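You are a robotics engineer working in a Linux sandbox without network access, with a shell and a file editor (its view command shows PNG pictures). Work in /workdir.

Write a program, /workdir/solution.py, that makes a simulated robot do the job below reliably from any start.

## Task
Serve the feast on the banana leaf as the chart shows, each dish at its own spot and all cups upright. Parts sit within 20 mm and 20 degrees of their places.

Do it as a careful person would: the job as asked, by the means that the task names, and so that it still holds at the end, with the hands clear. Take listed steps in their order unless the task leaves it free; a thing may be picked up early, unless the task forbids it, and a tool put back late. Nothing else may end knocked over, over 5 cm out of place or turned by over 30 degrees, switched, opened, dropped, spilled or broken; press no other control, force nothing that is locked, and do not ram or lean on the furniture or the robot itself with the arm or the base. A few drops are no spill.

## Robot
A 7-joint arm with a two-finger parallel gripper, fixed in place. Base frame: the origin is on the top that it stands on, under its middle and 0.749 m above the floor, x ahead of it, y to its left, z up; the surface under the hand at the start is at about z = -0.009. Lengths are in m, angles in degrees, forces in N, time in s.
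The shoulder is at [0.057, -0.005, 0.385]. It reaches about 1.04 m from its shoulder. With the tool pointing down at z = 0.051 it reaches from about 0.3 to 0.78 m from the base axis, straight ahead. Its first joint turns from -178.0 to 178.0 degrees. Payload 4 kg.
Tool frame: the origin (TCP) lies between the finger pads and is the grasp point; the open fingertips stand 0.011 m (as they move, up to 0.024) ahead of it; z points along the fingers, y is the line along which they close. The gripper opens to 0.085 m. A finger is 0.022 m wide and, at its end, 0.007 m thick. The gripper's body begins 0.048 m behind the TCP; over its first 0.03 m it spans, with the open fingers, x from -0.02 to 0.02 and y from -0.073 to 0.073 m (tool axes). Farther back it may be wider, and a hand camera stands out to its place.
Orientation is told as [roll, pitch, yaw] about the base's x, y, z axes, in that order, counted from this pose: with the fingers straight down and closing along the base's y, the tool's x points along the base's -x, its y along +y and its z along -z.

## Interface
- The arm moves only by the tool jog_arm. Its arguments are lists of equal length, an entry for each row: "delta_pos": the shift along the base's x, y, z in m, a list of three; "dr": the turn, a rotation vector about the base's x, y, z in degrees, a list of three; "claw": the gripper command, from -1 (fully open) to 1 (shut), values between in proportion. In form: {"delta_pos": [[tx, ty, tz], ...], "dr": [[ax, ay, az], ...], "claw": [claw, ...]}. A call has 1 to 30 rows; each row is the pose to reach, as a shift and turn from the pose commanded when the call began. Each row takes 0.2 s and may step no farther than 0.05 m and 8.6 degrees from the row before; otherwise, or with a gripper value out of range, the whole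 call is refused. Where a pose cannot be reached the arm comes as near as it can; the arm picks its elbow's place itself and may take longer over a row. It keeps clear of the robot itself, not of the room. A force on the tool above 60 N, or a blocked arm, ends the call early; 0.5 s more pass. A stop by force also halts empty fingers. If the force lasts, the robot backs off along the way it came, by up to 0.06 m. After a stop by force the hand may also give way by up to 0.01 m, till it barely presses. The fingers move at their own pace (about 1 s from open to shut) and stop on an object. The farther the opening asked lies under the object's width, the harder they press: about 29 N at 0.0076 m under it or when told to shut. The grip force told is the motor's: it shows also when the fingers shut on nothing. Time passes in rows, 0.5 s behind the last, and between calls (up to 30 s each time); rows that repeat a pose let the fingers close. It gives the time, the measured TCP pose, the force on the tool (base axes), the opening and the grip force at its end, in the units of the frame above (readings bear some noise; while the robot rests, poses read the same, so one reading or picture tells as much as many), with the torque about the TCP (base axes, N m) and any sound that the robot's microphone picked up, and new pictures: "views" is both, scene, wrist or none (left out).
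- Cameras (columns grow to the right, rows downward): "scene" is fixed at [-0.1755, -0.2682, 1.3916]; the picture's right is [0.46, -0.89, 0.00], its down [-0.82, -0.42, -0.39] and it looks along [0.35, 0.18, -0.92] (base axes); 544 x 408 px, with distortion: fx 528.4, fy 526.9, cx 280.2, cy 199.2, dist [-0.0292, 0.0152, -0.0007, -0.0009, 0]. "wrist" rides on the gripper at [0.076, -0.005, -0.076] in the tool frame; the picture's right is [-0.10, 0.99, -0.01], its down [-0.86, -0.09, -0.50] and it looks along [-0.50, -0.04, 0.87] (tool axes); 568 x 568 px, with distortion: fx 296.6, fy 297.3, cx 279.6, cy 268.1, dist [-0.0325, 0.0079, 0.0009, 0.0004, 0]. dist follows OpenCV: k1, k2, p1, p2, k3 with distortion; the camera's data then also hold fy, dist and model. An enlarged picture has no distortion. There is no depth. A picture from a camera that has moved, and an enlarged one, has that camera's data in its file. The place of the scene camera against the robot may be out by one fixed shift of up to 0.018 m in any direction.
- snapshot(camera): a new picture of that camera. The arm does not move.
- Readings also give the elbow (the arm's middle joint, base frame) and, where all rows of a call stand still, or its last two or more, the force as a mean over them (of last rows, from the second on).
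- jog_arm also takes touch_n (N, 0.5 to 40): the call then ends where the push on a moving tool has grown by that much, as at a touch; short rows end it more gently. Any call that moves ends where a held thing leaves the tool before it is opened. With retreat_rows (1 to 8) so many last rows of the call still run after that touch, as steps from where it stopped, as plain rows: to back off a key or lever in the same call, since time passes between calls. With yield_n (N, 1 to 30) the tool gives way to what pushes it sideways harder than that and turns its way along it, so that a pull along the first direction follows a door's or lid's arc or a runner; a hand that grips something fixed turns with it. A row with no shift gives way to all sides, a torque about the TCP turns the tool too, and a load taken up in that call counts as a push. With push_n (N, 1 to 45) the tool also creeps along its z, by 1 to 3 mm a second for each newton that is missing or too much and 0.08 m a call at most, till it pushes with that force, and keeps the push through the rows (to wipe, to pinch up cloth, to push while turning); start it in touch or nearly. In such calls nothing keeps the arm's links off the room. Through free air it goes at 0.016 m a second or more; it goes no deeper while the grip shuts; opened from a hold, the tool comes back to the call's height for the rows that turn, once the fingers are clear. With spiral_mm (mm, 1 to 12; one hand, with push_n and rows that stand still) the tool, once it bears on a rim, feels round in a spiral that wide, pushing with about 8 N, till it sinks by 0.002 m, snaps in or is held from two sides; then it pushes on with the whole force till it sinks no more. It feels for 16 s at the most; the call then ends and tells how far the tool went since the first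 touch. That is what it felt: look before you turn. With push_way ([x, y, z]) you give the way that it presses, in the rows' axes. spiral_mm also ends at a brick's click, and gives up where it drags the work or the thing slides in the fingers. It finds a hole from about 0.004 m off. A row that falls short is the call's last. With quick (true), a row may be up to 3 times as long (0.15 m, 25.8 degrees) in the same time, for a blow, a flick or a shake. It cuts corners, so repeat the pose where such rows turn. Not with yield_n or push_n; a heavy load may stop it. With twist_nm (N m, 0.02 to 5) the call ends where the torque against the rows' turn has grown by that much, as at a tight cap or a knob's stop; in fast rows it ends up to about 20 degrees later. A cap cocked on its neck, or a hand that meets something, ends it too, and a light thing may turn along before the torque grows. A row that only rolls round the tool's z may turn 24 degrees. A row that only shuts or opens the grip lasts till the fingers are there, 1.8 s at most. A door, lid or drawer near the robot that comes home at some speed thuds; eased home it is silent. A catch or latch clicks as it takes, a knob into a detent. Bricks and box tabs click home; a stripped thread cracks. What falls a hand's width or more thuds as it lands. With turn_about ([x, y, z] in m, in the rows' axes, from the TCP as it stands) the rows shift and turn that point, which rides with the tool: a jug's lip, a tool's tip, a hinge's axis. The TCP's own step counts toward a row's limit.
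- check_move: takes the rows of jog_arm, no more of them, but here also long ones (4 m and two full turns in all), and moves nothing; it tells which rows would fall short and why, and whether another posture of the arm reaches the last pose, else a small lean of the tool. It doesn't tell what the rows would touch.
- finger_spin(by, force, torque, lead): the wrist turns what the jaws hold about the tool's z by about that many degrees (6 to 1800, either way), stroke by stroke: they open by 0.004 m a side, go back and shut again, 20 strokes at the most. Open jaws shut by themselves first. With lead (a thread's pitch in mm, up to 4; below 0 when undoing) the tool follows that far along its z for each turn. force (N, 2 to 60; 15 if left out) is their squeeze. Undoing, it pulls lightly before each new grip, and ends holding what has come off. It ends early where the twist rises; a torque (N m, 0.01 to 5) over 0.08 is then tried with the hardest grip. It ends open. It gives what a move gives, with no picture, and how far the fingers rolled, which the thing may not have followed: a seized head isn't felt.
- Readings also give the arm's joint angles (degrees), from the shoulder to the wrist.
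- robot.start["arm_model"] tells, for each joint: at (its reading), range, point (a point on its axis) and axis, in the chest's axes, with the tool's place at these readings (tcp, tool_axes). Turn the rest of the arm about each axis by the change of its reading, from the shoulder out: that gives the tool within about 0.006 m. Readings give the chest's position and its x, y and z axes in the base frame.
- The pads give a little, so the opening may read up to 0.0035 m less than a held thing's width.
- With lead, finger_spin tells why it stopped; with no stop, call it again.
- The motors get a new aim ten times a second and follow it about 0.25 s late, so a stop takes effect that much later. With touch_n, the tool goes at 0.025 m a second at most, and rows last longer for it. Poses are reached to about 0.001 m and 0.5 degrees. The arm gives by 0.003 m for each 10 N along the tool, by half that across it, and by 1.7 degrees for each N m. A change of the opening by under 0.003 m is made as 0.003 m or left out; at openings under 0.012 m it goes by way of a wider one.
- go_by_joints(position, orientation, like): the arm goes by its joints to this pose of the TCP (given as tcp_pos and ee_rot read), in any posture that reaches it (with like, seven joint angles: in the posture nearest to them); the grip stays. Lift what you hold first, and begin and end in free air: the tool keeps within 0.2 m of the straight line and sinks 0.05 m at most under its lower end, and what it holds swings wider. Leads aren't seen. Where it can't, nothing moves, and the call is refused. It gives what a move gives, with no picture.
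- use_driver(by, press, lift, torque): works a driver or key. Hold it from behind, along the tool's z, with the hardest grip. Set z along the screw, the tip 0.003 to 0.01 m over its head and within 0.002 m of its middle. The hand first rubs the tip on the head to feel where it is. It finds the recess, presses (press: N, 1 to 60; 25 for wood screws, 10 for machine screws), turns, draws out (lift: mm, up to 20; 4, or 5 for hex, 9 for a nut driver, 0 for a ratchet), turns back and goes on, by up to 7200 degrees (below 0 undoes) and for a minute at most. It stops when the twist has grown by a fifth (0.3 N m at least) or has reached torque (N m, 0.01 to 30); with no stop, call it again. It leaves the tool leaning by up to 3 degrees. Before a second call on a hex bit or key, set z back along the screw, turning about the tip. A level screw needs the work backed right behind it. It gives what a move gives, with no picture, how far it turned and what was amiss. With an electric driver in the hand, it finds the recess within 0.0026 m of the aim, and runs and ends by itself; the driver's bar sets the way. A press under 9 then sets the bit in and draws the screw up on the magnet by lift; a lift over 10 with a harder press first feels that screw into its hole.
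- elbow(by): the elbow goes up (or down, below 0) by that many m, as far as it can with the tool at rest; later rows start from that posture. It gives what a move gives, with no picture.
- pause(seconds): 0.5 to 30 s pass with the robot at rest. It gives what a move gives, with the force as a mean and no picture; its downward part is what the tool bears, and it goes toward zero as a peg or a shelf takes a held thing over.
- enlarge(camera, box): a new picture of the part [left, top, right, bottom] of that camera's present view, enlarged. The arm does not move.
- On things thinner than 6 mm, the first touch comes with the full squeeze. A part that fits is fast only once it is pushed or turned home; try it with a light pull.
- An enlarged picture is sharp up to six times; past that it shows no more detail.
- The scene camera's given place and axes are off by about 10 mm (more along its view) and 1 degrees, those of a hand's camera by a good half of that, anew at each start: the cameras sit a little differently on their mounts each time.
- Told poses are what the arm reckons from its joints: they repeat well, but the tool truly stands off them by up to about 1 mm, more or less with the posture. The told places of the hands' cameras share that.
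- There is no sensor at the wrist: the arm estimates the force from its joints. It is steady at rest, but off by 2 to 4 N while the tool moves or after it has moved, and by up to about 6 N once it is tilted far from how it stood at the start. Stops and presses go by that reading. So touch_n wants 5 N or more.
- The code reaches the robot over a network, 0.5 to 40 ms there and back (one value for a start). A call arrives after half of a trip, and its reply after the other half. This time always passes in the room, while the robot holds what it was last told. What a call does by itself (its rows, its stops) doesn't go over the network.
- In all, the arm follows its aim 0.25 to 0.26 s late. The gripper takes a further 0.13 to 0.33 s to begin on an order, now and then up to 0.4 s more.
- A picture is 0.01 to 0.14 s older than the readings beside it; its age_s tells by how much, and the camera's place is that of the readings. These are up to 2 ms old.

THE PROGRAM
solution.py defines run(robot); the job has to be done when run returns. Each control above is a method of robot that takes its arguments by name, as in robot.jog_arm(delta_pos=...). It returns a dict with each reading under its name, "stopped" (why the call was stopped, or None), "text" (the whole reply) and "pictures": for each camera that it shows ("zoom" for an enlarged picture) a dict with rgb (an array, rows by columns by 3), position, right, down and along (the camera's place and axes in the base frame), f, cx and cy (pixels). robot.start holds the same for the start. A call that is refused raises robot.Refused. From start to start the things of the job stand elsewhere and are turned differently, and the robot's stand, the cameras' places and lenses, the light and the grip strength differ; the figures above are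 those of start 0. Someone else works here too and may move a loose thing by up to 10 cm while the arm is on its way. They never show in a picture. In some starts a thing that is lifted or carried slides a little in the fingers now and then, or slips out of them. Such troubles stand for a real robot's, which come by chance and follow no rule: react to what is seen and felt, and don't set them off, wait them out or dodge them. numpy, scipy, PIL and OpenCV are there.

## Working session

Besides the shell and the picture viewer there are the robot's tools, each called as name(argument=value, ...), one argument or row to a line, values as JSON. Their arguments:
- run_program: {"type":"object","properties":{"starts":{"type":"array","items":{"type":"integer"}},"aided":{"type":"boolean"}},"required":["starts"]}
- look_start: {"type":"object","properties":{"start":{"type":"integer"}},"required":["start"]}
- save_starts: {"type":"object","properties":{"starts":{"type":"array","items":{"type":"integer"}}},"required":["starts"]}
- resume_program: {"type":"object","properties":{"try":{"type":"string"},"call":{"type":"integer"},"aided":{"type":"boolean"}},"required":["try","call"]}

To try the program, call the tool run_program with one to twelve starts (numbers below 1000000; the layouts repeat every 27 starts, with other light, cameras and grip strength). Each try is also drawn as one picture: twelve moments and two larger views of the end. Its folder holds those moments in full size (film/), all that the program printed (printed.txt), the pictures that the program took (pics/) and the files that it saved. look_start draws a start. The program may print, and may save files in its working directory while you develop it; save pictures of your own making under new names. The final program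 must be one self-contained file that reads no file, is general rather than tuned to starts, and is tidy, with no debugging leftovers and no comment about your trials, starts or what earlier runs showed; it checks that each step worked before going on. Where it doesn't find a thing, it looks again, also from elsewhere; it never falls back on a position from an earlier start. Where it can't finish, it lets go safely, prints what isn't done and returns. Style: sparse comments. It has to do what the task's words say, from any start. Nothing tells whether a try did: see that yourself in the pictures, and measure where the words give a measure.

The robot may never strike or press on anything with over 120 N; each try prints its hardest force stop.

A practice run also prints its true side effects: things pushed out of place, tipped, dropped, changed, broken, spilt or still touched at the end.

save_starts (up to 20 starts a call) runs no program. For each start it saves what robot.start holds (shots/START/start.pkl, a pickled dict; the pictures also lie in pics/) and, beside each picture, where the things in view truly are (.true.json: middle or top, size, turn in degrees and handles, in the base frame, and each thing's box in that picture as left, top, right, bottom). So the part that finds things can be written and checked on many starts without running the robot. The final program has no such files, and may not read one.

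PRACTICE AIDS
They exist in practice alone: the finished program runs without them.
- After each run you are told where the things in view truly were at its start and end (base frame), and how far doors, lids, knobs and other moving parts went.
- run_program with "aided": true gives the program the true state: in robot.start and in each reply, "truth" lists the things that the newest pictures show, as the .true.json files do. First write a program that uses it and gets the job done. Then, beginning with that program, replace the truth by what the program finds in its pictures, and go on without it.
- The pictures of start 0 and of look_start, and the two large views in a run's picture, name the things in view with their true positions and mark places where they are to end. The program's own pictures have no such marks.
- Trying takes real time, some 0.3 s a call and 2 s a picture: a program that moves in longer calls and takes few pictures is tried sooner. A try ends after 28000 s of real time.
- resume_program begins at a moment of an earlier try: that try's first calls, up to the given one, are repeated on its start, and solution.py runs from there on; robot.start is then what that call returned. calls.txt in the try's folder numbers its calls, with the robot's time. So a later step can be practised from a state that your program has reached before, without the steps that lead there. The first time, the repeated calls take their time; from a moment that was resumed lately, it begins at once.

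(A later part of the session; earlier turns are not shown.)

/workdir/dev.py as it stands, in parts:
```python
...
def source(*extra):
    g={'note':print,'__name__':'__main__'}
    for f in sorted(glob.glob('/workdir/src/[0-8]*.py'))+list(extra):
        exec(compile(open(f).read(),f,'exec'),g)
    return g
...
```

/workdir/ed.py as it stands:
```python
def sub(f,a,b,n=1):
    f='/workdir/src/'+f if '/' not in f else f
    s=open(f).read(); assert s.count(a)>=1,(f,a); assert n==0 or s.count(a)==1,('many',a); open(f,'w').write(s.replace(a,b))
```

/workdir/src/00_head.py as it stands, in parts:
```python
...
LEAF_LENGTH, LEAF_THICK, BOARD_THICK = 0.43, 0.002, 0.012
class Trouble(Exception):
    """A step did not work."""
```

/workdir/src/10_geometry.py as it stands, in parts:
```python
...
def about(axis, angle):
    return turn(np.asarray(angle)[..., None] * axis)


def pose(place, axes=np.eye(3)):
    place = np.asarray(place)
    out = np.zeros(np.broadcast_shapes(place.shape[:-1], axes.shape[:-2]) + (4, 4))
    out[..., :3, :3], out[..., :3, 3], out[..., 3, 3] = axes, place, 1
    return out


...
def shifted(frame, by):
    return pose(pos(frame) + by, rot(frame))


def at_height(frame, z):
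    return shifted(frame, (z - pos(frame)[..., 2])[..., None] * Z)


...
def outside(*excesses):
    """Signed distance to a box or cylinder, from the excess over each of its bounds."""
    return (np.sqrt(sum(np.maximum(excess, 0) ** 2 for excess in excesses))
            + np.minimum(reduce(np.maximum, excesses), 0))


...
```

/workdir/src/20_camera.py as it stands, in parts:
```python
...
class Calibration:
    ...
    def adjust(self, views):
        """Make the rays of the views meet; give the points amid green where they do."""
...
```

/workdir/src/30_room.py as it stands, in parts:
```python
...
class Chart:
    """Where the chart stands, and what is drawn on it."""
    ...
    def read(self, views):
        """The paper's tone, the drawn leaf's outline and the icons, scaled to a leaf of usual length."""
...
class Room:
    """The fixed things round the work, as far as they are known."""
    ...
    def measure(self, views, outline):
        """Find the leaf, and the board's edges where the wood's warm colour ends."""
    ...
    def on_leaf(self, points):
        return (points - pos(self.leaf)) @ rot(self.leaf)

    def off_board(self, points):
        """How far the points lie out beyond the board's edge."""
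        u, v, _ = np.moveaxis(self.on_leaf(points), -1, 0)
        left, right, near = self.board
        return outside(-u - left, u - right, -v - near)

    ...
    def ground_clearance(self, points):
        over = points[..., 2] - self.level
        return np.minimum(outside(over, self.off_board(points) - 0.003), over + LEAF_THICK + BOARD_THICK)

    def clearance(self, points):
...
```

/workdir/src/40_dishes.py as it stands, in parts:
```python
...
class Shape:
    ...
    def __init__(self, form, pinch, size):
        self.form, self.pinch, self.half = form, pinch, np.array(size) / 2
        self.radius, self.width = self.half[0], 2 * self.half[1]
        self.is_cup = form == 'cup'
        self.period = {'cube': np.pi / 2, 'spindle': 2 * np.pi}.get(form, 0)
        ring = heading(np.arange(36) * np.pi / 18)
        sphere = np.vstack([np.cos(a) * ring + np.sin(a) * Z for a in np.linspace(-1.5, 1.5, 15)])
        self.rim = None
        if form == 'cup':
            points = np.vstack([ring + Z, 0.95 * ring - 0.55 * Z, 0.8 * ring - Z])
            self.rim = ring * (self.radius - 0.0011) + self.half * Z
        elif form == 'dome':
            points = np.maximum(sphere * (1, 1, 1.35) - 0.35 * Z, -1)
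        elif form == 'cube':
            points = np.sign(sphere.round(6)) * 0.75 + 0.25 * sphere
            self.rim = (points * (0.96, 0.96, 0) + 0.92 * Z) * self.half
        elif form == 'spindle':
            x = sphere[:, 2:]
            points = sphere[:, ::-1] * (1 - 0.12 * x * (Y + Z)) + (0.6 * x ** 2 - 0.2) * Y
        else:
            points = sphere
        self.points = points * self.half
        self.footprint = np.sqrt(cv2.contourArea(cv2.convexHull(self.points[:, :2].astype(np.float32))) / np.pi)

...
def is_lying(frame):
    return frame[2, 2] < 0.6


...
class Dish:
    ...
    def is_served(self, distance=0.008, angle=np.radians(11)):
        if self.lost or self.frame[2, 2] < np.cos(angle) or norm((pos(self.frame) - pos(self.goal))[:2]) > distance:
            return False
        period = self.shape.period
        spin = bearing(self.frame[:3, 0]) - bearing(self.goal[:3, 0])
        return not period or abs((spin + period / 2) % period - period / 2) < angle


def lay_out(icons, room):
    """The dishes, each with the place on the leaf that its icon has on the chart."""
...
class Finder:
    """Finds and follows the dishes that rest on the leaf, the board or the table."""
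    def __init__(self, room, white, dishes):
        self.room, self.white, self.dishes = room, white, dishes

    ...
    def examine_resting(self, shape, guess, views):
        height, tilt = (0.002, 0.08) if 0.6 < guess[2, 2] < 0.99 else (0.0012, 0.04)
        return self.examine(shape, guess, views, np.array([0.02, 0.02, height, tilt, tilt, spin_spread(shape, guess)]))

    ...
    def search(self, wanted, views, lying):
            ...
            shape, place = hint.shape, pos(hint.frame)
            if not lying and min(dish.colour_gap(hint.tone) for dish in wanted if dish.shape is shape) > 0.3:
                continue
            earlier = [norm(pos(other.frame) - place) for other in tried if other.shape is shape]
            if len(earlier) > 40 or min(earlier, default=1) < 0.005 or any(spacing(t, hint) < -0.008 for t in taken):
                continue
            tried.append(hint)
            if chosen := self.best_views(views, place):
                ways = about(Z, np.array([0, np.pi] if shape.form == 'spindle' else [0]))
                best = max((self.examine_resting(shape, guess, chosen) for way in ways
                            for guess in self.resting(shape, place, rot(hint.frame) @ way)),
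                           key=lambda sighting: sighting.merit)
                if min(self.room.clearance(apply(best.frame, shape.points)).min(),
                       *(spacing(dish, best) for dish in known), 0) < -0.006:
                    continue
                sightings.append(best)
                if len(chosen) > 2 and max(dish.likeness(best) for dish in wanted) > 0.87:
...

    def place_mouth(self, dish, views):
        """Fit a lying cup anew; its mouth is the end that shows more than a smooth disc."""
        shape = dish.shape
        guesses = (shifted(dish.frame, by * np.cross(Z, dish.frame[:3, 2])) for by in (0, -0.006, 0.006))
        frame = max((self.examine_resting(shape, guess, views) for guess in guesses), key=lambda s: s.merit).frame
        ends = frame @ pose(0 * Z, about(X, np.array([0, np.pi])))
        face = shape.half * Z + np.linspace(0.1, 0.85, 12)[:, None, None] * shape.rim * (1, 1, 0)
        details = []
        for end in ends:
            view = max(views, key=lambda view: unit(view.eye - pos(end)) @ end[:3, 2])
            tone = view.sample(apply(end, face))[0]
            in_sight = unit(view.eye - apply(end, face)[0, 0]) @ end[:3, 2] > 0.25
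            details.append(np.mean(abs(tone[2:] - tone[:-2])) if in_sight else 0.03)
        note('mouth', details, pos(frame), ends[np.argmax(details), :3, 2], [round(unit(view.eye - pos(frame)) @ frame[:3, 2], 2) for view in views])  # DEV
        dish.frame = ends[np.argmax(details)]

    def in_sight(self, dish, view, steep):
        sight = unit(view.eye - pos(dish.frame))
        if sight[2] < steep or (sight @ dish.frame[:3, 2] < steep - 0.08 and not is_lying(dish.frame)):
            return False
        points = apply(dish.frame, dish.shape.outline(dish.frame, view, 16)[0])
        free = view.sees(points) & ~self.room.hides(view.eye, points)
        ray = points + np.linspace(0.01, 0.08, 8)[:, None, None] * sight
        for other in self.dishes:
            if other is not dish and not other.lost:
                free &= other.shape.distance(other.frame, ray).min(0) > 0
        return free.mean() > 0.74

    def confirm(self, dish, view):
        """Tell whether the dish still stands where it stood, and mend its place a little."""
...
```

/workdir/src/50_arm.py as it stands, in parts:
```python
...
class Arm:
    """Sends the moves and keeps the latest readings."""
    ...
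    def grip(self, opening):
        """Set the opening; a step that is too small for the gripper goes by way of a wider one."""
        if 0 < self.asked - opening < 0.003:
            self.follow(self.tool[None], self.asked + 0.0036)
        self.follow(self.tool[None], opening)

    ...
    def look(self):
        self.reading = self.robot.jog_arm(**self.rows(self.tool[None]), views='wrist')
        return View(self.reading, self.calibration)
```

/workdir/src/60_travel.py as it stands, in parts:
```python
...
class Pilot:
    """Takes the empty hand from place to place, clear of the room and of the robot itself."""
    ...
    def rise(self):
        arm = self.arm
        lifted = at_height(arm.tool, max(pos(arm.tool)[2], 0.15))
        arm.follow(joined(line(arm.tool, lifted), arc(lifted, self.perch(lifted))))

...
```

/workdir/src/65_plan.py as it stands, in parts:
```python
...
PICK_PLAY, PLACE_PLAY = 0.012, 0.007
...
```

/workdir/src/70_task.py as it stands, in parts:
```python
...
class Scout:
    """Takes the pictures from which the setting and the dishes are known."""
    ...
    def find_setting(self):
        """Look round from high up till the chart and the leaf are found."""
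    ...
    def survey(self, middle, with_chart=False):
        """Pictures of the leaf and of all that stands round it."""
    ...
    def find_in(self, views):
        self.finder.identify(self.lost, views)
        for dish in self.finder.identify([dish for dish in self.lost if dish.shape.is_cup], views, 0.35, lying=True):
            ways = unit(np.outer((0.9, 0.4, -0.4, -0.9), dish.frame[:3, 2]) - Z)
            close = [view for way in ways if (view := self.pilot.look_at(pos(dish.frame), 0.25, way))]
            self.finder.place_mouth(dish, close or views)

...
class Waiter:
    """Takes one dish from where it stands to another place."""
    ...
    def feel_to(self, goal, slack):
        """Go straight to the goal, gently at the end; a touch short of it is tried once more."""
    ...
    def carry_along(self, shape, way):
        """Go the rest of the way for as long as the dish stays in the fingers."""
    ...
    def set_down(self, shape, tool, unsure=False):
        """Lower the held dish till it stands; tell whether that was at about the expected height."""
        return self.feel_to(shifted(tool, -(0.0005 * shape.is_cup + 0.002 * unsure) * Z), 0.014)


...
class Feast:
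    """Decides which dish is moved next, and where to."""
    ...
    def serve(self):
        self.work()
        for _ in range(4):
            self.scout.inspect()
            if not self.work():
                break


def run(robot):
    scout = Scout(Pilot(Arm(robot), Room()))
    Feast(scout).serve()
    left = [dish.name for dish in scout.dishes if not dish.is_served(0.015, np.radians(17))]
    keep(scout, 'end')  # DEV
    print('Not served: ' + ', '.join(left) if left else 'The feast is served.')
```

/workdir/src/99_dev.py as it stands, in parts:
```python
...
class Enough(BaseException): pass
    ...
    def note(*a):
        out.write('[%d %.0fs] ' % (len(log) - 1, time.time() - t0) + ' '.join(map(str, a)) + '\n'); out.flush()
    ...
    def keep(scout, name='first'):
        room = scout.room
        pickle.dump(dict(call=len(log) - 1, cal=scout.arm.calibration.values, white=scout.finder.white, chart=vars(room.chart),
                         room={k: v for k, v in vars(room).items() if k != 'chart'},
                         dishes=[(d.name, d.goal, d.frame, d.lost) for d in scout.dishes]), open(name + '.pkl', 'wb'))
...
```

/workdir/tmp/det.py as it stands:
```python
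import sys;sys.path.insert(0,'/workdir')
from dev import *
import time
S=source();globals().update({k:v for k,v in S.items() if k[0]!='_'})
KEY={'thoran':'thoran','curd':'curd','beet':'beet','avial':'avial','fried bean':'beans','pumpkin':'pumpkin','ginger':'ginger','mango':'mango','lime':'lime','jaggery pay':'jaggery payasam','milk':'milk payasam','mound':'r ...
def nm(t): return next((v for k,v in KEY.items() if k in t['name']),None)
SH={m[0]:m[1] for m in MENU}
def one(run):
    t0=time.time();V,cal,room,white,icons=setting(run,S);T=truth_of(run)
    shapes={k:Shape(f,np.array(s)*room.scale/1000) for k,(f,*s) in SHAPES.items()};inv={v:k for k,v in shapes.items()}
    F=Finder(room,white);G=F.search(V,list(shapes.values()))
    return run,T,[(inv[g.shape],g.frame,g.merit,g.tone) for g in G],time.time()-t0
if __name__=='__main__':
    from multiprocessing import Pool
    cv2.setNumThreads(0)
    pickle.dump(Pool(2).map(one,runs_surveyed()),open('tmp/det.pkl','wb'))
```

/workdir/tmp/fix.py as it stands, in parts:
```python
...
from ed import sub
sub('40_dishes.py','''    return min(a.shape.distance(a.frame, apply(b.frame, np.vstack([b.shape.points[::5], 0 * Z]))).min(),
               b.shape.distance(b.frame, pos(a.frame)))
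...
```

```bash
cd /workdir && cat src/70_task.py src/99_dev.py; cat ev.py tr.py
```

```text
# ---------------------------------------------------------------- looking about

class Scout:
    """Takes the pictures from which the setting and the dishes are known."""

    def __init__(self, pilot):
        self.pilot, self.arm, self.room = pilot, pilot.arm, pilot.room
        views, middle = self.find_setting()
        views += self.survey(middle, with_chart=True)
        self.room.chart = Chart(views, self.arm.calibration.adjust(views))
        white, outline, icons = self.room.chart.read(views)
        self.room.measure(views, outline)
        self.dishes = lay_out(icons, self.room)
        self.finder = Finder(self.room, white, self.dishes)
        self.find_in(views)
        keep(self)  # DEV

    @property
    def lost(self):
        return [dish for dish in self.dishes if dish.lost]

    def find_setting(self):
        """Look round from high up till the chart and the leaf are found."""
        arm = self.arm
        angle = to_polar(arm.tool)[0]
        lifted = shifted(arm.tool, 0.03 * Z - 0.02 * heading(angle))
        arm.follow([lifted, pose(PIVOT + 0.38 * heading(angle) + 0.42 * Z, rot(arm.tool))])
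        views = []
        for sweep, lean in (((50, 30, 10, -10, -30, -50), 0.42), ((-60, -40, -20, 0, 20, 40, 60), 0.6)):
            for step in np.radians(sweep) * (1 if angle > 0 else -1):
                if self.pilot.travel(from_polar([[step, 0.33, 0.46, 0, -lean, 0]]), opening=FULL_OPEN) is not None:
                    views.append(arm.look())
            try:
                chart = Chart(views, arm.calibration.adjust(views))
                middle = chart.leaf_guess(views)[0]
            except Trouble:
                continue
            self.room.chart = chart
            return views, middle
        raise Trouble('the chart and the leaf were not found')

    def survey(self, middle, with_chart=False):
        """Pictures of the leaf and of all that stands round it."""
        chart = self.room.chart
        side = np.sign((pos(self.arm.tool) - middle) @ chart.right) * chart.right
        distance = 0.0013 * self.pilot.focal
        stops = [(middle + u * side + v * chart.back, distance)
                 for u, v in ((0.4, 0.13), (0.42, -0.13), (0.21, -0.16), (0.2, 0.05), (0, -0.08),
                              (-0.2, 0.05), (-0.21, -0.16), (-0.42, -0.13), (-0.4, 0.13))]
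        if with_chart:
            stops[4:4] = [(chart.middle, 1.15 * distance, unit(chart.back - 1.2 * Z - k * side))
                          for k in (0.55, 0, -0.55)]
        return [view for stop in stops if (view := self.pilot.look_at(*stop))]

    def look_round(self, place, distance, count):
        """Pictures of a place from so many sides."""
        sides = heading(bearing(place - PIVOT) + np.pi / 2 + np.arange(count) * 2 * np.pi / count)
        return [view for side in sides if (view := self.pilot.look_at(place, distance, unit(0.25 * side - Z)))]

    def find_in(self, views):
        self.finder.identify(self.lost, views)
        for dish in self.finder.identify([dish for dish in self.lost if dish.shape.is_cup], views, 0.35, lying=True):
            ways = unit(np.outer((0.9, 0.4, -0.4, -0.9), dish.frame[:3, 2]) - Z)
            close = [view for way in ways if (view := self.pilot.look_at(pos(dish.frame), 0.25, way))]
            self.finder.place_mouth(dish, close or views)

    def glance(self, focus=None):
        self.finder.update(self.arm.look(), focus)

    def recover(self):
        """Look for the lost dishes: where they were, round about there, and then everywhere."""
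        sought = [dish for dish in self.lost if dish.searches < 1]
        for dish in sought:
            views = []
            for distance, count in ((0.27, 2), (0.4, 3)):
                if dish.lost and dish.frame is not None:
                    note('recover', dish.name, distance)  # DEV
                    views += self.look_round(pos(dish.frame), distance, count)
                    self.finder.identify(self.lost, views)
            if dish.lost and views:
                self.find_in(views)
        if any(dish.lost for dish in sought):
            note('resurvey', [dish.name for dish in self.lost])  # DEV
            self.find_in(self.survey(pos(self.room.leaf) - 0.04 * self.room.chart.back))
        for dish in sought:
            dish.searches += dish.lost

    def inspect(self):
        """Find all the dishes anew in pictures of the leaf."""
        places = apply(self.room.leaf, np.array([(0.12, 0.04, 0), (0.1, -0.07, 0), (0, 0, 0),
                                                 (-0.1, -0.07, 0), (-0.12, 0.04, 0)]))
        views = [view for place in places if (view := self.pilot.look_at(place, 0.3))]
        for dish in self.dishes:
            dish.lost, dish.searches = True, 0
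        self.finder.identify(self.dishes, views, 0.5)


# ---------------------------------------------------------------- handling a dish

class Waiter:
    """Takes one dish from where it stands to another place."""

    def __init__(self, scout):
        self.scout, self.pilot, self.arm, self.room = scout, scout.pilot, scout.arm, scout.room

    def bodies(self, but):
        return [(dish.shape, dish.frame) for dish in self.scout.dishes if dish is not but and dish.frame is not None]

    def bring(self, dish, targets):
        """Try to take the dish to the first target to which there is a way; give that target, or None."""
        source = Station(self.pilot, dish.shape, dish.frame, PICK_PLAY)
        routes = (set_out(self.pilot, source, target, self.bodies(dish)) for target in targets)
        route = next(filter(None, routes), None)
        if route is None:
            note('no route', dish.name)  # DEV
            return None
        dish.tries += 1
        missing = len(self.scout.lost)
        self.scout.glance(dish)
        if not dish.lost and (len(self.scout.lost) == missing or dish.tries % 3 == 0):
            self.transfer(dish, route)
        return route.target

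    def transfer(self, dish, route):
        arm, shape, source, target = self.arm, dish.shape, route.source, route.target
        mend = dish.frame @ np.linalg.inv(source.frame)
        start, hover = mend @ source.tool[route.take], mend @ source.hover(route.take)
        if not (arm.move(hover) and self.feel_to(start, 0.003) and self.clasp(shape)):
            note('PICK FAILED', dish.name, arm.reading['stopped'], arm.opening, arm.squeeze, gap_between(arm.tool, start))  # DEV
            arm.grip(source.opening)
            arm.move(hover, 0.015)
            dish.lost = True
            return
        note('held', dish.name, round(shape.width, 4), round(arm.asked, 4), arm.opening, arm.squeeze)  # DEV
        way = joined(line(start, route.way[0], 0.012), route.way[1:])
        if self.carry_along(shape, way) and self.set_down(shape, route.end, is_lying(source.frame)):
            dish.frame, hover = target.frame, target.hover(route.give)
        elif not (self.holds(shape) and self.carry_along(shape, route.way[::-1]) and self.set_down(shape, start)):
            note('SLIPPED', dish.name, arm.reading['stopped'], pos(arm.tool))  # DEV
            dish.frame, dish.lost = at_height(pose(pos(arm.tool)), self.room.level + shape.half[2]), True
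            hover = at_height(arm.tool, max(pos(hover)[2], pos(arm.tool)[2] + 0.03))
        else: note('BACK', dish.name)  # DEV
        arm.grip(target.opening)
        arm.move(hover, 0.015)
        self.scout.glance(dish)

    def feel_to(self, goal, slack):
        """Go straight to the goal, gently at the end; a touch short of it is tried once more."""
        arm = self.arm
        for _ in range(2):
            left = pos(arm.tool) - pos(goal)
            near = shifted(goal, unit(left) * min(norm(left), 0.01))
            arm.follow(joined(line(arm.tool, near, 0.005), line(near, goal, 0.002)), touch_n=7)
            note('feel', arm.reading['stopped'] is not None, (pos(arm.tool) - pos(goal)).round(4), arm.reading['ft_force'], arm.squeeze)  # DEV
            if norm(pos(arm.tool) - pos(goal)) < 0.0025:
                break
        return norm(pos(arm.tool) - pos(goal)) < slack

    def holds(self, shape):
        """Tell whether the fingers press on the dish; a faint reading is taken again."""
        arm = self.arm
        for _ in range(5):
            if arm.squeeze > 0.35:
                return arm.opening < shape.width + 0.005
            arm.grip(arm.asked)
        return False

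    def clasp(self, shape):
        """Close the fingers on the dish and let them come to rest; tell whether they hold it."""
        arm = self.arm
        for extra in (0, 0.001, 0.002, 0.003):
            for _ in range(8):
                before = arm.opening
                arm.grip(shape.width - shape.pinch - extra)
                if abs(arm.opening - before) < 0.0006:
                    break
            if self.holds(shape) or arm.squeeze > 2:
                break
        return self.holds(shape)

    def carry_along(self, shape, way):
        """Go the rest of the way for as long as the dish stays in the fingers."""
        arm = self.arm
        for _ in range(3):
            arrived = arm.follow(way[norm(pos(way) - pos(arm.tool)).argmin():])
            slid = 'held thing' in (arm.reading['stopped'] or '')
            if not arrived: note('CARRY STOP', arm.reading['stopped'], arm.opening, arm.squeeze)  # DEV
            if not self.holds(shape):
                return False
            if not slid:
                break
        return arrived

    def set_down(self, shape, tool, unsure=False):
        """Lower the held dish till it stands; tell whether that was at about the expected height."""
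        return self.feel_to(shifted(tool, -(0.0005 * shape.is_cup + 0.002 * unsure) * Z), 0.014)


# ---------------------------------------------------------------- the job

class Feast:
    """Decides which dish is moved next, and where to."""

    def __init__(self, scout):
        self.scout, self.room, self.dishes = scout, scout.room, scout.dishes
        self.waiter = Waiter(scout)
        self.spots = Spots(scout.pilot, self.dishes)

    def match_twins(self):
        """Give dishes that are alike the spots that are nearer to them."""
        for a, b in combinations(self.dishes, 2):
            if a.name == b.name and not (a.lost or b.lost):
                gaps = np.sqrt(norm(pos(np.array([[a.frame], [b.frame]])) - pos(np.array([a.goal, b.goal]))))
                if gaps.trace() > gaps[::-1].trace() + 0.02:
                    a.frame, b.frame, a.parked, b.parked = b.frame, a.frame, b.parked, a.parked

    def is_free(self, dish):
        there = replace(dish, frame=dish.goal)
        return all(spacing(other, there) > 0.003 for other in self.dishes if other is not dish and not other.lost)

    def parking(self, dish):
        """Stations on the bare board that have room round them and are easy to reach."""
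        room = self.room
        places = Sheet(room.leaf, (-0.6, -0.3), (0.6, 0.15), 0.015).points.reshape(-1, 3)
        bodies = self.waiter.bodies(dish) + [(other.shape, other.goal) for other in self.dishes]
        gaps = np.min([shape.distance(frame, places) for shape, frame in bodies]
                      + [self.scout.pilot.fixed_gap(places + 0.08 * Z) - 0.06, 0.03 - room.off_board(places)], 0)
        worth = (np.minimum(gaps, 0.1) - 0.05 * norm(places - pos(dish.frame))
                 - 0.5 * np.maximum(0, abs(norm(places - PIVOT) - 0.43) - 0.1))
        worth[(gaps < dish.shape.radius + 0.02) | (room.off_board(places) > -0.045)] = -np.inf
        chosen = []
        while len(chosen) < 3 and np.isfinite(worth).any():
            chosen.append(places[worth.argmax()])
            worth[norm(places - chosen[-1]) < 0.12] = -np.inf
        options = [(place, rot(dish.goal)) for place in chosen]
        if is_lying(dish.frame) and not dish.parked:
            options += [(place, about(Z, bearing(place - PIVOT) + way) @ about(Y, np.pi / 2))
                        for way in np.radians((90, -90, 135, -135, 180, 45, -45)) for place in chosen]
        for place, axes in options:
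            yield Station(self.scout.pilot, dish.shape, self.scout.finder.resting(dish.shape, place, axes)[0], PICK_PLAY)

    def step(self):
        """Serve a dish, or else set one aside; tell whether there was anything to try."""
        self.match_twins()
        served = [dish for dish in self.dishes if dish.is_served()]
        waiting = [dish for dish in self.dishes if dish not in served and not dish.lost and dish.tries < 8]
        waiting.sort(key=lambda dish: (dish.tries // 3, self.room.ground(pos(dish.frame)) < self.room.level,
                                       -self.room.on_leaf(pos(dish.goal))[1]))
        bearable = max(self.spots.hardship(served) + 0.2, 1.0)
        for dish in waiting:
            if self.is_free(dish) and self.spots.hardship(served + [dish]) <= bearable:
                note('--- serve', dish.name, dish.tries, pos(dish.frame))  # DEV
                if self.waiter.bring(dish, [self.spots.stations[dish]]):
                    return True
        for dish in waiting:
            note('--- park?', dish.name, dish.parked)  # DEV
            if (is_lying(dish.frame) or not dish.parked) and (station := self.waiter.bring(dish, self.parking(dish))):
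                note('parked at', pos(station.frame), station.frame[:3, 2])  # DEV
                dish.parked = norm(pos(dish.frame) - pos(station.frame)) < 0.03
                return True
        return False

    def work(self):
        """Go on for as long as there is anything to try; tell whether there was."""
        for count in range(100):
            self.scout.recover()
            if not self.step():
                break
        return count > 0

    def serve(self):
        self.work()
        for _ in range(4):
            self.scout.inspect()
            if not self.work():
                break


def run(robot):
    scout = Scout(Pilot(Arm(robot), Room()))
    Feast(scout).serve()
    left = [dish.name for dish in scout.dishes if not dish.is_served(0.015, np.radians(17))]
    keep(scout, 'end')  # DEV
    print('Not served: ' + ', '.join(left) if left else 'The feast is served.')


_run = run
LIMIT = 800
class Enough(BaseException): pass
def run(robot):
    import pickle, time
    log = [('start', {}, robot.start)]
    class Spy:
        start, Refused = robot.start, robot.Refused
        def __getattr__(self, name):
            def call(**kw):
                if len(log) > LIMIT: raise Enough()
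                try:
                    r = getattr(robot, name)(**kw)
                except robot.Refused as e:
                    log.append((name, kw, {'refused': str(e)})); raise
                log.append((name, kw, r))
                return r
            return call
    import builtins
    out = open('dev.txt', 'w')
    t0 = time.time()
    def note(*a):
        out.write('[%d %.0fs] ' % (len(log) - 1, time.time() - t0) + ' '.join(map(str, a)) + '\n'); out.flush()
    globals()['note'] = note
    def keep(scout, name='first'):
        room = scout.room
        pickle.dump(dict(call=len(log) - 1, cal=scout.arm.calibration.values, white=scout.finder.white, chart=vars(room.chart),
                         room={k: v for k, v in vars(room).items() if k != 'chart'},
                         dishes=[(d.name, d.goal, d.frame, d.lost) for d in scout.dishes]), open(name + '.pkl', 'wb'))
    globals()['keep'] = keep
    np.set_printoptions(precision=4, suppress=True, linewidth=200)
    try:
        _run(Spy())
    except Enough:
        print('DEV call limit')
    finally:
        note('end cpu', time.process_time())
        for _, _, r in log:
            for p in r.get('pictures', {}).values():
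                p.pop('rgb', None)
        pickle.dump(log, open('log.pkl', 'wb'))
import sys,glob,pickle,re,os,numpy as np
from collections import Counter
KEY={'thoran':'thoran','curd':'curd','beet':'beet','avial':'avial','fried bean':'beans','pumpkin':'pumpkin','ginger':'ginger','mango':'mango','lime':'lime','jaggery pay':'jaggery payasam','milk':'milk payasam','mound':'rice','papp':'pappadam','fritter':'fritter','chunk':'chunk','small banana':'banana'}
def nm(t): return next((v for k,v in KEY.items() if k in t['name']),None)
for run in sorted(sum((glob.glob('/workdir/runs/%s*'%p) for p in sys.argv[1:]),[])):
    L=pickle.load(open(run+'/log.pkl','rb'));txt=open(run+'/dev.txt').read()
    C=Counter(re.findall(r'PICK FAILED|SLIPPED|BACK|CARRY STOP|TRAVEL STOPPED|recover|resurvey|no route|parked at|held',txt))
    print(os.path.basename(run),len(L),'calls',[r['t'] for _,_,r in L if 't' in r][-1],'s',dict(C))
    if not os.path.exists(run+'/end.pkl'): print('   NO END');continue
    E=pickle.load(open(run+'/end.pkl','rb'))
    last=max(int(m) for m in re.findall(r'\[(\d+) \d+s\] (?:feel|held)',txt) or [0])
    T=[t for _,_,r in L[last+2:] for t in r.get('truth') or []]
    out=[]
    for name,goal,frame,lost in E['dishes']:
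        per={'chunk':90,'banana':360}.get(name);gy=np.degrees(np.arctan2(goal[1,0],goal[0,0]))
        c=[t for t in T if nm(t)==name and (name not in ('chunk','rice') or lost or np.hypot(*(t['centre'][:2]-frame[:2,3]))<0.015)]
        if c:
            t=min(c,key=lambda t:np.hypot(*(t['centre'][:2]-goal[:2,3])));p,tilt,yaw=t['centre'],t['tilt'],t['yaw']
        elif lost: out.append((999,0,0,name+' LOST'));continue
        else: p,tilt,yaw=frame[:3,3],np.degrees(np.arccos(min(1,frame[2,2]))),np.degrees(np.arctan2(frame[1,0],frame[0,0]));name+='*'
        out.append((1000*np.hypot(*(p[:2]-goal[:2,3])),tilt,abs((yaw-gy+per/2)%per-per/2) if per else 0,name))
    print('   ',' | '.join('%s %.1f %s'%(w,m[k],m[3]) for k,w in enumerate(('mm','tilt','yaw')) for m in [max(out,key=lambda o:o[k])]),'|',open(run+'/printed.txt').read().strip()[-100:])
import sys,pickle,glob,numpy as np
run=sorted(glob.glob('runs/*'+sys.argv[1]))[-1];L=pickle.load(open(run+'/log.pkl','rb'));a,b=map(int,sys.argv[3].split('-'));last=None
for k in range(a,min(b+1,len(L))):
    n,kw,r=L[k];T=[(t['centre'],t['yaw'],t['tilt']) for t in r.get('truth') or [] if sys.argv[2] in t['name']]
    if T!=last or len(sys.argv)>4: print(k,r.get('t'),r.get('tcp_pos'),r.get('ee_rot'),r.get('gripper_width'),r.get('gripper_force'),T)
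    last=T
```

```bash
cd /workdir && cat tmp/m2.py tmp/w.py tmp/p.py tmp/q.py; cat ed.py
```

```text
from w import *
C=[]
for run,a,b,p,yaw in (('026_start217',45,54,[0.115,-0.164,0.019],-83),('026_start217',336,345,[0.2825,-0.253,0.031],-49),('026_start225',42,51,[0.418,-0.55,0.022],-178),('026_start240',41,49,[0.062,0.501,0.013],95)):
    run,room,D,F,views=resume(run);V=views(a,b)[-4:]
    f=pose(p,about(Z,np.radians(yaw+90))@about(Y,np.pi/2))
    if '217' in run: f=f@pose(0*Z,about(X,np.pi))
    C.append((F,D[9].shape,f,V))
ring = heading(np.arange(36) * np.pi / 18)
for w,z,r in [(0.96,-0.99,0.96)]+list(product((0.92,0.96),(-0.45,-0.7),(0.72,0.77,0.82))):
    o=[]
    for F,sh,f,V in C:
        sh.points=np.vstack([ring+Z,w*ring+z*Z,r*ring-Z])*sh.half
        a,b=(F.examine_resting(sh,g,V) for g in (f,f@pose(0*Z,about(X,np.pi))))
        o.append((a.merit,b.merit,1000*norm(pos(a.frame)-pos(f))))
    print(w,z,r,np.mean(o,0).round(3),np.round(o,2).ravel())
from det import *
def resume(run,name='first'):
    run=sorted(glob.glob('/workdir/runs/'+run+'*'))[-1]
    E=pickle.load(open(run+'/%s.pkl'%name,'rb'));room=Room();vars(room).update(E['room']);room.chart=Chart.__new__(Chart);vars(room.chart).update(E['chart'])
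    shapes={k:Shape(f,p/1000,np.multiply(s,room.scale/1000)) for k,(f,p,*s) in SHAPES.items()}
    D=[Dish(n,shapes[m[1]],m[3],g,f,l) for m,(n,g,f,l) in zip(MENU,E['dishes'])]
    return run,room,D,Finder(room,E['white'],D),lambda a,b:views_of(run,S,E['cal'],b,a)[0]
def crop(v,p,rad,size,polys=()):
    c=v.project(p);r=max(3,int(rad*v.focal[0]/((p-v.eye)@v.frame[:3,2])))
    im=cv2.resize(cv2.getRectSubPix(v.rgb,(2*r,2*r),tuple(map(float,c))),(size,size),interpolation=cv2.INTER_CUBIC)[...,::-1].copy()
    for P in polys: cv2.polylines(im,[cv2.convexHull(((v.project(P)-c)*size/2/r+size/2-0.5).round().astype(np.int32))],True,(0,255,0))
    return im
from det import *
from fake import Fake
R={r[-3:]:r for r in runs_surveyed()}
def world(run):
    V,cal,room,white,icons=setting(run,S);D=lay_out(icons,room)
    for d,f in zip(D,pickle.load(open(run+'/dishes.pkl','rb'))): d.frame=f;d.lost=False
    st=log_of(run)[0][2];st['pictures']['wrist']['rgb']=cv2.imread(st['pictures']['wrist']['file'])
    fk=Fake(S,st);arm=Arm(fk);return fk,arm,Pilot(arm,room),room,D,white
if __name__=='__main__':
  for key in sys.argv[1:]:
    fk,arm,pilot,room,D,white=world(R[key])
    for d in D:
        t0=time.time();g=Station(pilot,d.shape,d.goal,PLACE_PLAY);t1=time.time()
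        c=g.costs([(o.shape,o.goal) for o in D if o is not d]);t2=time.time()
        s=Station(pilot,d.shape,d.frame,PICK_PLAY);cs=s.costs([(o.shape,o.frame) for o in D if o is not d])
        f=lambda st,c:' '.join('%d:%.1f'%(round(np.degrees(t)),c[st.tilt==t].min()) for t in TILTS if c[st.tilt==t].min()<min(c.min()+1.5,99))
        print('%-8s %.1f %.1f | goal %.1f [%s] | pick [%s]'%(d.name[:8],t1-t0,t2-t1,g.cost.min(),f(g,c),f(s,cs)))
from p import *
class F2(Fake):
    def jog_arm(s,delta_pos,dr,claw,**k):
        s.w=(1-claw[-1])/2*0.085;r=super().jog_arm(delta_pos,dr,claw,**k);r["gripper_force"]=3;r['ft_force']=0;return r
def go(key):
    N=[];S['note']=lambda *a:N.append(' '.join(map(str,a)))
    fk,arm,pilot,room,D,white=world(R[key]);fk.__class__=F2
    sc=Scout.__new__(Scout);sc.pilot,sc.arm,sc.room,sc.dishes=pilot,arm,room,D;sc.finder=Finder(room,white,D)
    for d in D:
        if is_lying(d.frame) and d.frame[:3,2]@(pos(d.frame)-pos(room.leaf))<0: d.frame=d.frame@pose(0*Z,about(X,np.pi))
    sc.glance=sc.inspect=sc.recover=sc.peek=lambda *a:True
    pilot.rise();t0=time.time()
    try: Feast(sc).serve()
    except Trouble as e: N.append('TROUBLE %s'%e)
    open(f'q{key}.txt','w').write('\n'.join(N))
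    rc=[float(n.split()[1]) for n in N if n.startswith('route')]
    return f"{key} cpu {time.time()-t0:.0f} sim {fk.t:.0f} joints {fk.joints} left {[d.name for d in D if not d.is_served()]} moves {len(rc)} worst {sorted(rc)[-3:]} {[n[:24] for n in N if n.startswith(('--- park','no route','TROUBLE','back','pick f','slip'))][:12]}"
if __name__=='__main__':
    from multiprocessing import Pool
    cv2.setNumThreads(0)
    for l in Pool(2).imap(go,sys.argv[1:] or list(R)): print(l,flush=True)
def sub(f,a,b,n=1):
    f='/workdir/src/'+f if '/' not in f else f
    s=open(f).read(); assert s.count(a)>=1,(f,a); assert n==0 or s.count(a)==1,('many',a); open(f,'w').write(s.replace(a,b))
```

```bash
cd /workdir && cat > tmp/e1.py <<'EOF'
import sys; sys.path.insert(0,'/workdir')
from ed import sub
import re
f='40_dishes.py'
sub(f,"0.95 * ring - 0.55 * Z, 0.8 * ring - Z","0.96 * ring - 0.67 * Z, 0.81 * ring - Z")
s=open('/workdir/src/'+f).read()
a=s.index("    def place_mouth"); b=s.index("    def in_sight")
s=s[:a]+'''    def place_mouth(self, dish, views):
        """Fit a lying cup anew, either way round: its foot is narrower than its mouth."""
        guesses = (shifted(dish.frame @ pose(0 * Z, about(X, flip)), by * np.cross(Z, dish.frame[:3, 2]))
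                   for flip in (0, np.pi) for by in (0, -0.006, 0.006))
        sightings = [self.examine_resting(dish.shape, guess, views) for guess in guesses]
        note('mouth', [round(s.merit, 2) for s in sightings])  # DEV
        dish.frame = max(sightings, key=lambda sighting: sighting.merit).frame

'''+s[b:]
open('/workdir/src/'+f,'w').write(s)
sub(f,"ways = about(Z, np.array([0, np.pi] if shape.form == 'spindle' else [0]))","ways = about(X if lying else Z, np.array([0, np.pi] if lying or shape.form == 'spindle' else [0]))")

sub('30_room.py','''        over = points[..., 2] - self.level
        return np.minimum(outside(over, self.off_board(points) - 0.003), over + LEAF_THICK + BOARD_THICK)
''','''        u, v, over = np.moveaxis(self.on_leaf(points), -1, 0)
        length, width = abs(self.outline).max(0)
        return np.min([outside(over, abs(u) - length, abs(v) - width),
                       outside(over + LEAF_THICK, self.off_board(points) - 0.003),
                       over + LEAF_THICK + BOARD_THICK], 0)
''')

f='70_task.py'
s=open('/workdir/src/'+f).read()
a=s.index("    def __init__(self, pilot):"); b=s.index("    def find_setting")
s=s[:a]+'''    def __init__(self, pilot):
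        self.pilot, self.arm, self.room = pilot, pilot.arm, pilot.room
        self.dishes, self.finder = [], None

    @property
    def lost(self):
        return [dish for dish in self.dishes if dish.lost]

    def explore(self):
        """Read the chart, measure the leaf and find the dishes."""
        views, middle = self.find_setting()
        for nearness in (1.0, 0.85, 1.15):
            views += self.survey(middle, nearness, with_chart=True)
            try:
                self.room.chart = Chart(views, self.arm.calibration.adjust(views))
                white, outline, icons = self.room.chart.read(views)
                self.room.measure(views, outline)
                self.dishes = lay_out(icons, self.room)
            except Trouble as trouble:
                print(f'Looking again: {trouble}.')
                continue
            self.finder = Finder(self.room, white, self.dishes)
            self.find_in(views)
            keep(self)  # DEV
            return
        raise Trouble('the chart and the leaf could not be made out')

'''+s[b:]
a=s.index("def run(robot):")
s=s[:a]+'''def run(robot):
    scout = Scout(Pilot(Arm(robot), Room()))
    waiter = Waiter(scout)
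    try:
        scout.explore()
        Feast(scout, waiter).serve()
    except (Trouble, robot.Refused) as trouble:
        print(f'Stopped: {trouble}.')
        waiter.let_go()
    scout.pilot.rise()
    left = [dish.name for dish in scout.dishes if not dish.is_served(0.015, np.radians(17))]
    if scout.dishes: keep(scout, 'end')  # DEV
    if left or not scout.dishes:
        print(f'Not served: {", ".join(left) or "the whole feast"}.')
    else:
        print('The feast is served.')
'''
open('/workdir/src/'+f,'w').write(s)
sub(f,"def survey(self, middle, with_chart=False):","def survey(self, middle, nearness=1.0, with_chart=False):")
sub(f,"distance = 0.0013 * self.pilot.focal","distance = 0.0013 * self.pilot.focal / nearness")
sub(f,"for nearness in (1.0, 0.85, 1.15):","for nearness in (1.0, 1.15, 0.85):")
sub(f,'''    def __init__(self, scout):
        self.scout, self.room, self.dishes = scout, scout.room, scout.dishes
        self.waiter = Waiter(scout)
''','''    def __init__(self, scout, waiter):
        self.scout, self.waiter, self.room, self.dishes = scout, waiter, scout.room, scout.dishes
''')
sub(f,'''        if self.carry_along(shape, way) and self.set_down(shape, route.end, is_lying(source.frame)):
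''','''        if self.carry_along(shape, way) and self.set_down(dish, route):
''')
sub(f,"self.carry_along(shape, route.way[::-1]) and self.set_down(shape, start)):","self.carry_along(shape, route.way[::-1]) and self.feel_to(start, 0.04)):")
s=open('/workdir/src/'+f).read()
a=s.index("    def set_down"); b=s.index("# ---------------------------------------------------------------- the job")
s=s[:a]+'''    def set_down(self, dish, route):
        """Lower the held dish till it stands; after an early touch, a picture must show it in its place."""
        press = 0.0005 * dish.shape.is_cup + 0.002 * is_lying(route.source.frame)
        landed = self.feel_to(shifted(route.end, -press * Z), 0.014)
        if PEEK: self.arm.look(); note('peek', dish.name, route.target.frame.ravel().tolist())  # DEV
        return landed or self.scout.finder.confirm(replace(dish, frame=route.target.frame), self.arm.look())

    def let_go(self):
        """Put down whatever is held right where it is."""
        arm = self.arm
        if arm.squeeze > 0.35:
            self.feel_to(at_height(arm.tool, self.room.level), 0)
            arm.grip(arm.opening + PICK_PLAY)


'''+s[b:]
open('/workdir/src/'+f,'w').write(s)
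sub('99_dev.py',"LIMIT = 800","LIMIT = 800\nPEEK = True")
EOF
python3 tmp/e1.py && ./build.sh && cd tmp && sed -i 's/Feast(sc).serve()/Feast(sc,Waiter(sc)).serve()/; s/N=\[\];S\[/N=[];S["PEEK"]=False;S[/' q.py && OMP_NUM_THREADS=1 timeout 500 python3 q.py 217 222
```

```text
1854 solution.py
217 cpu 21 sim 498 joints 1 left [] moves 19 worst [2.98, 3.03, 5.67] ['no route milk payasam', '--- park? milk payasam F']
222 cpu 19 sim 451 joints 0 left [] moves 18 worst [1.01, 1.06, 1.42] []
```

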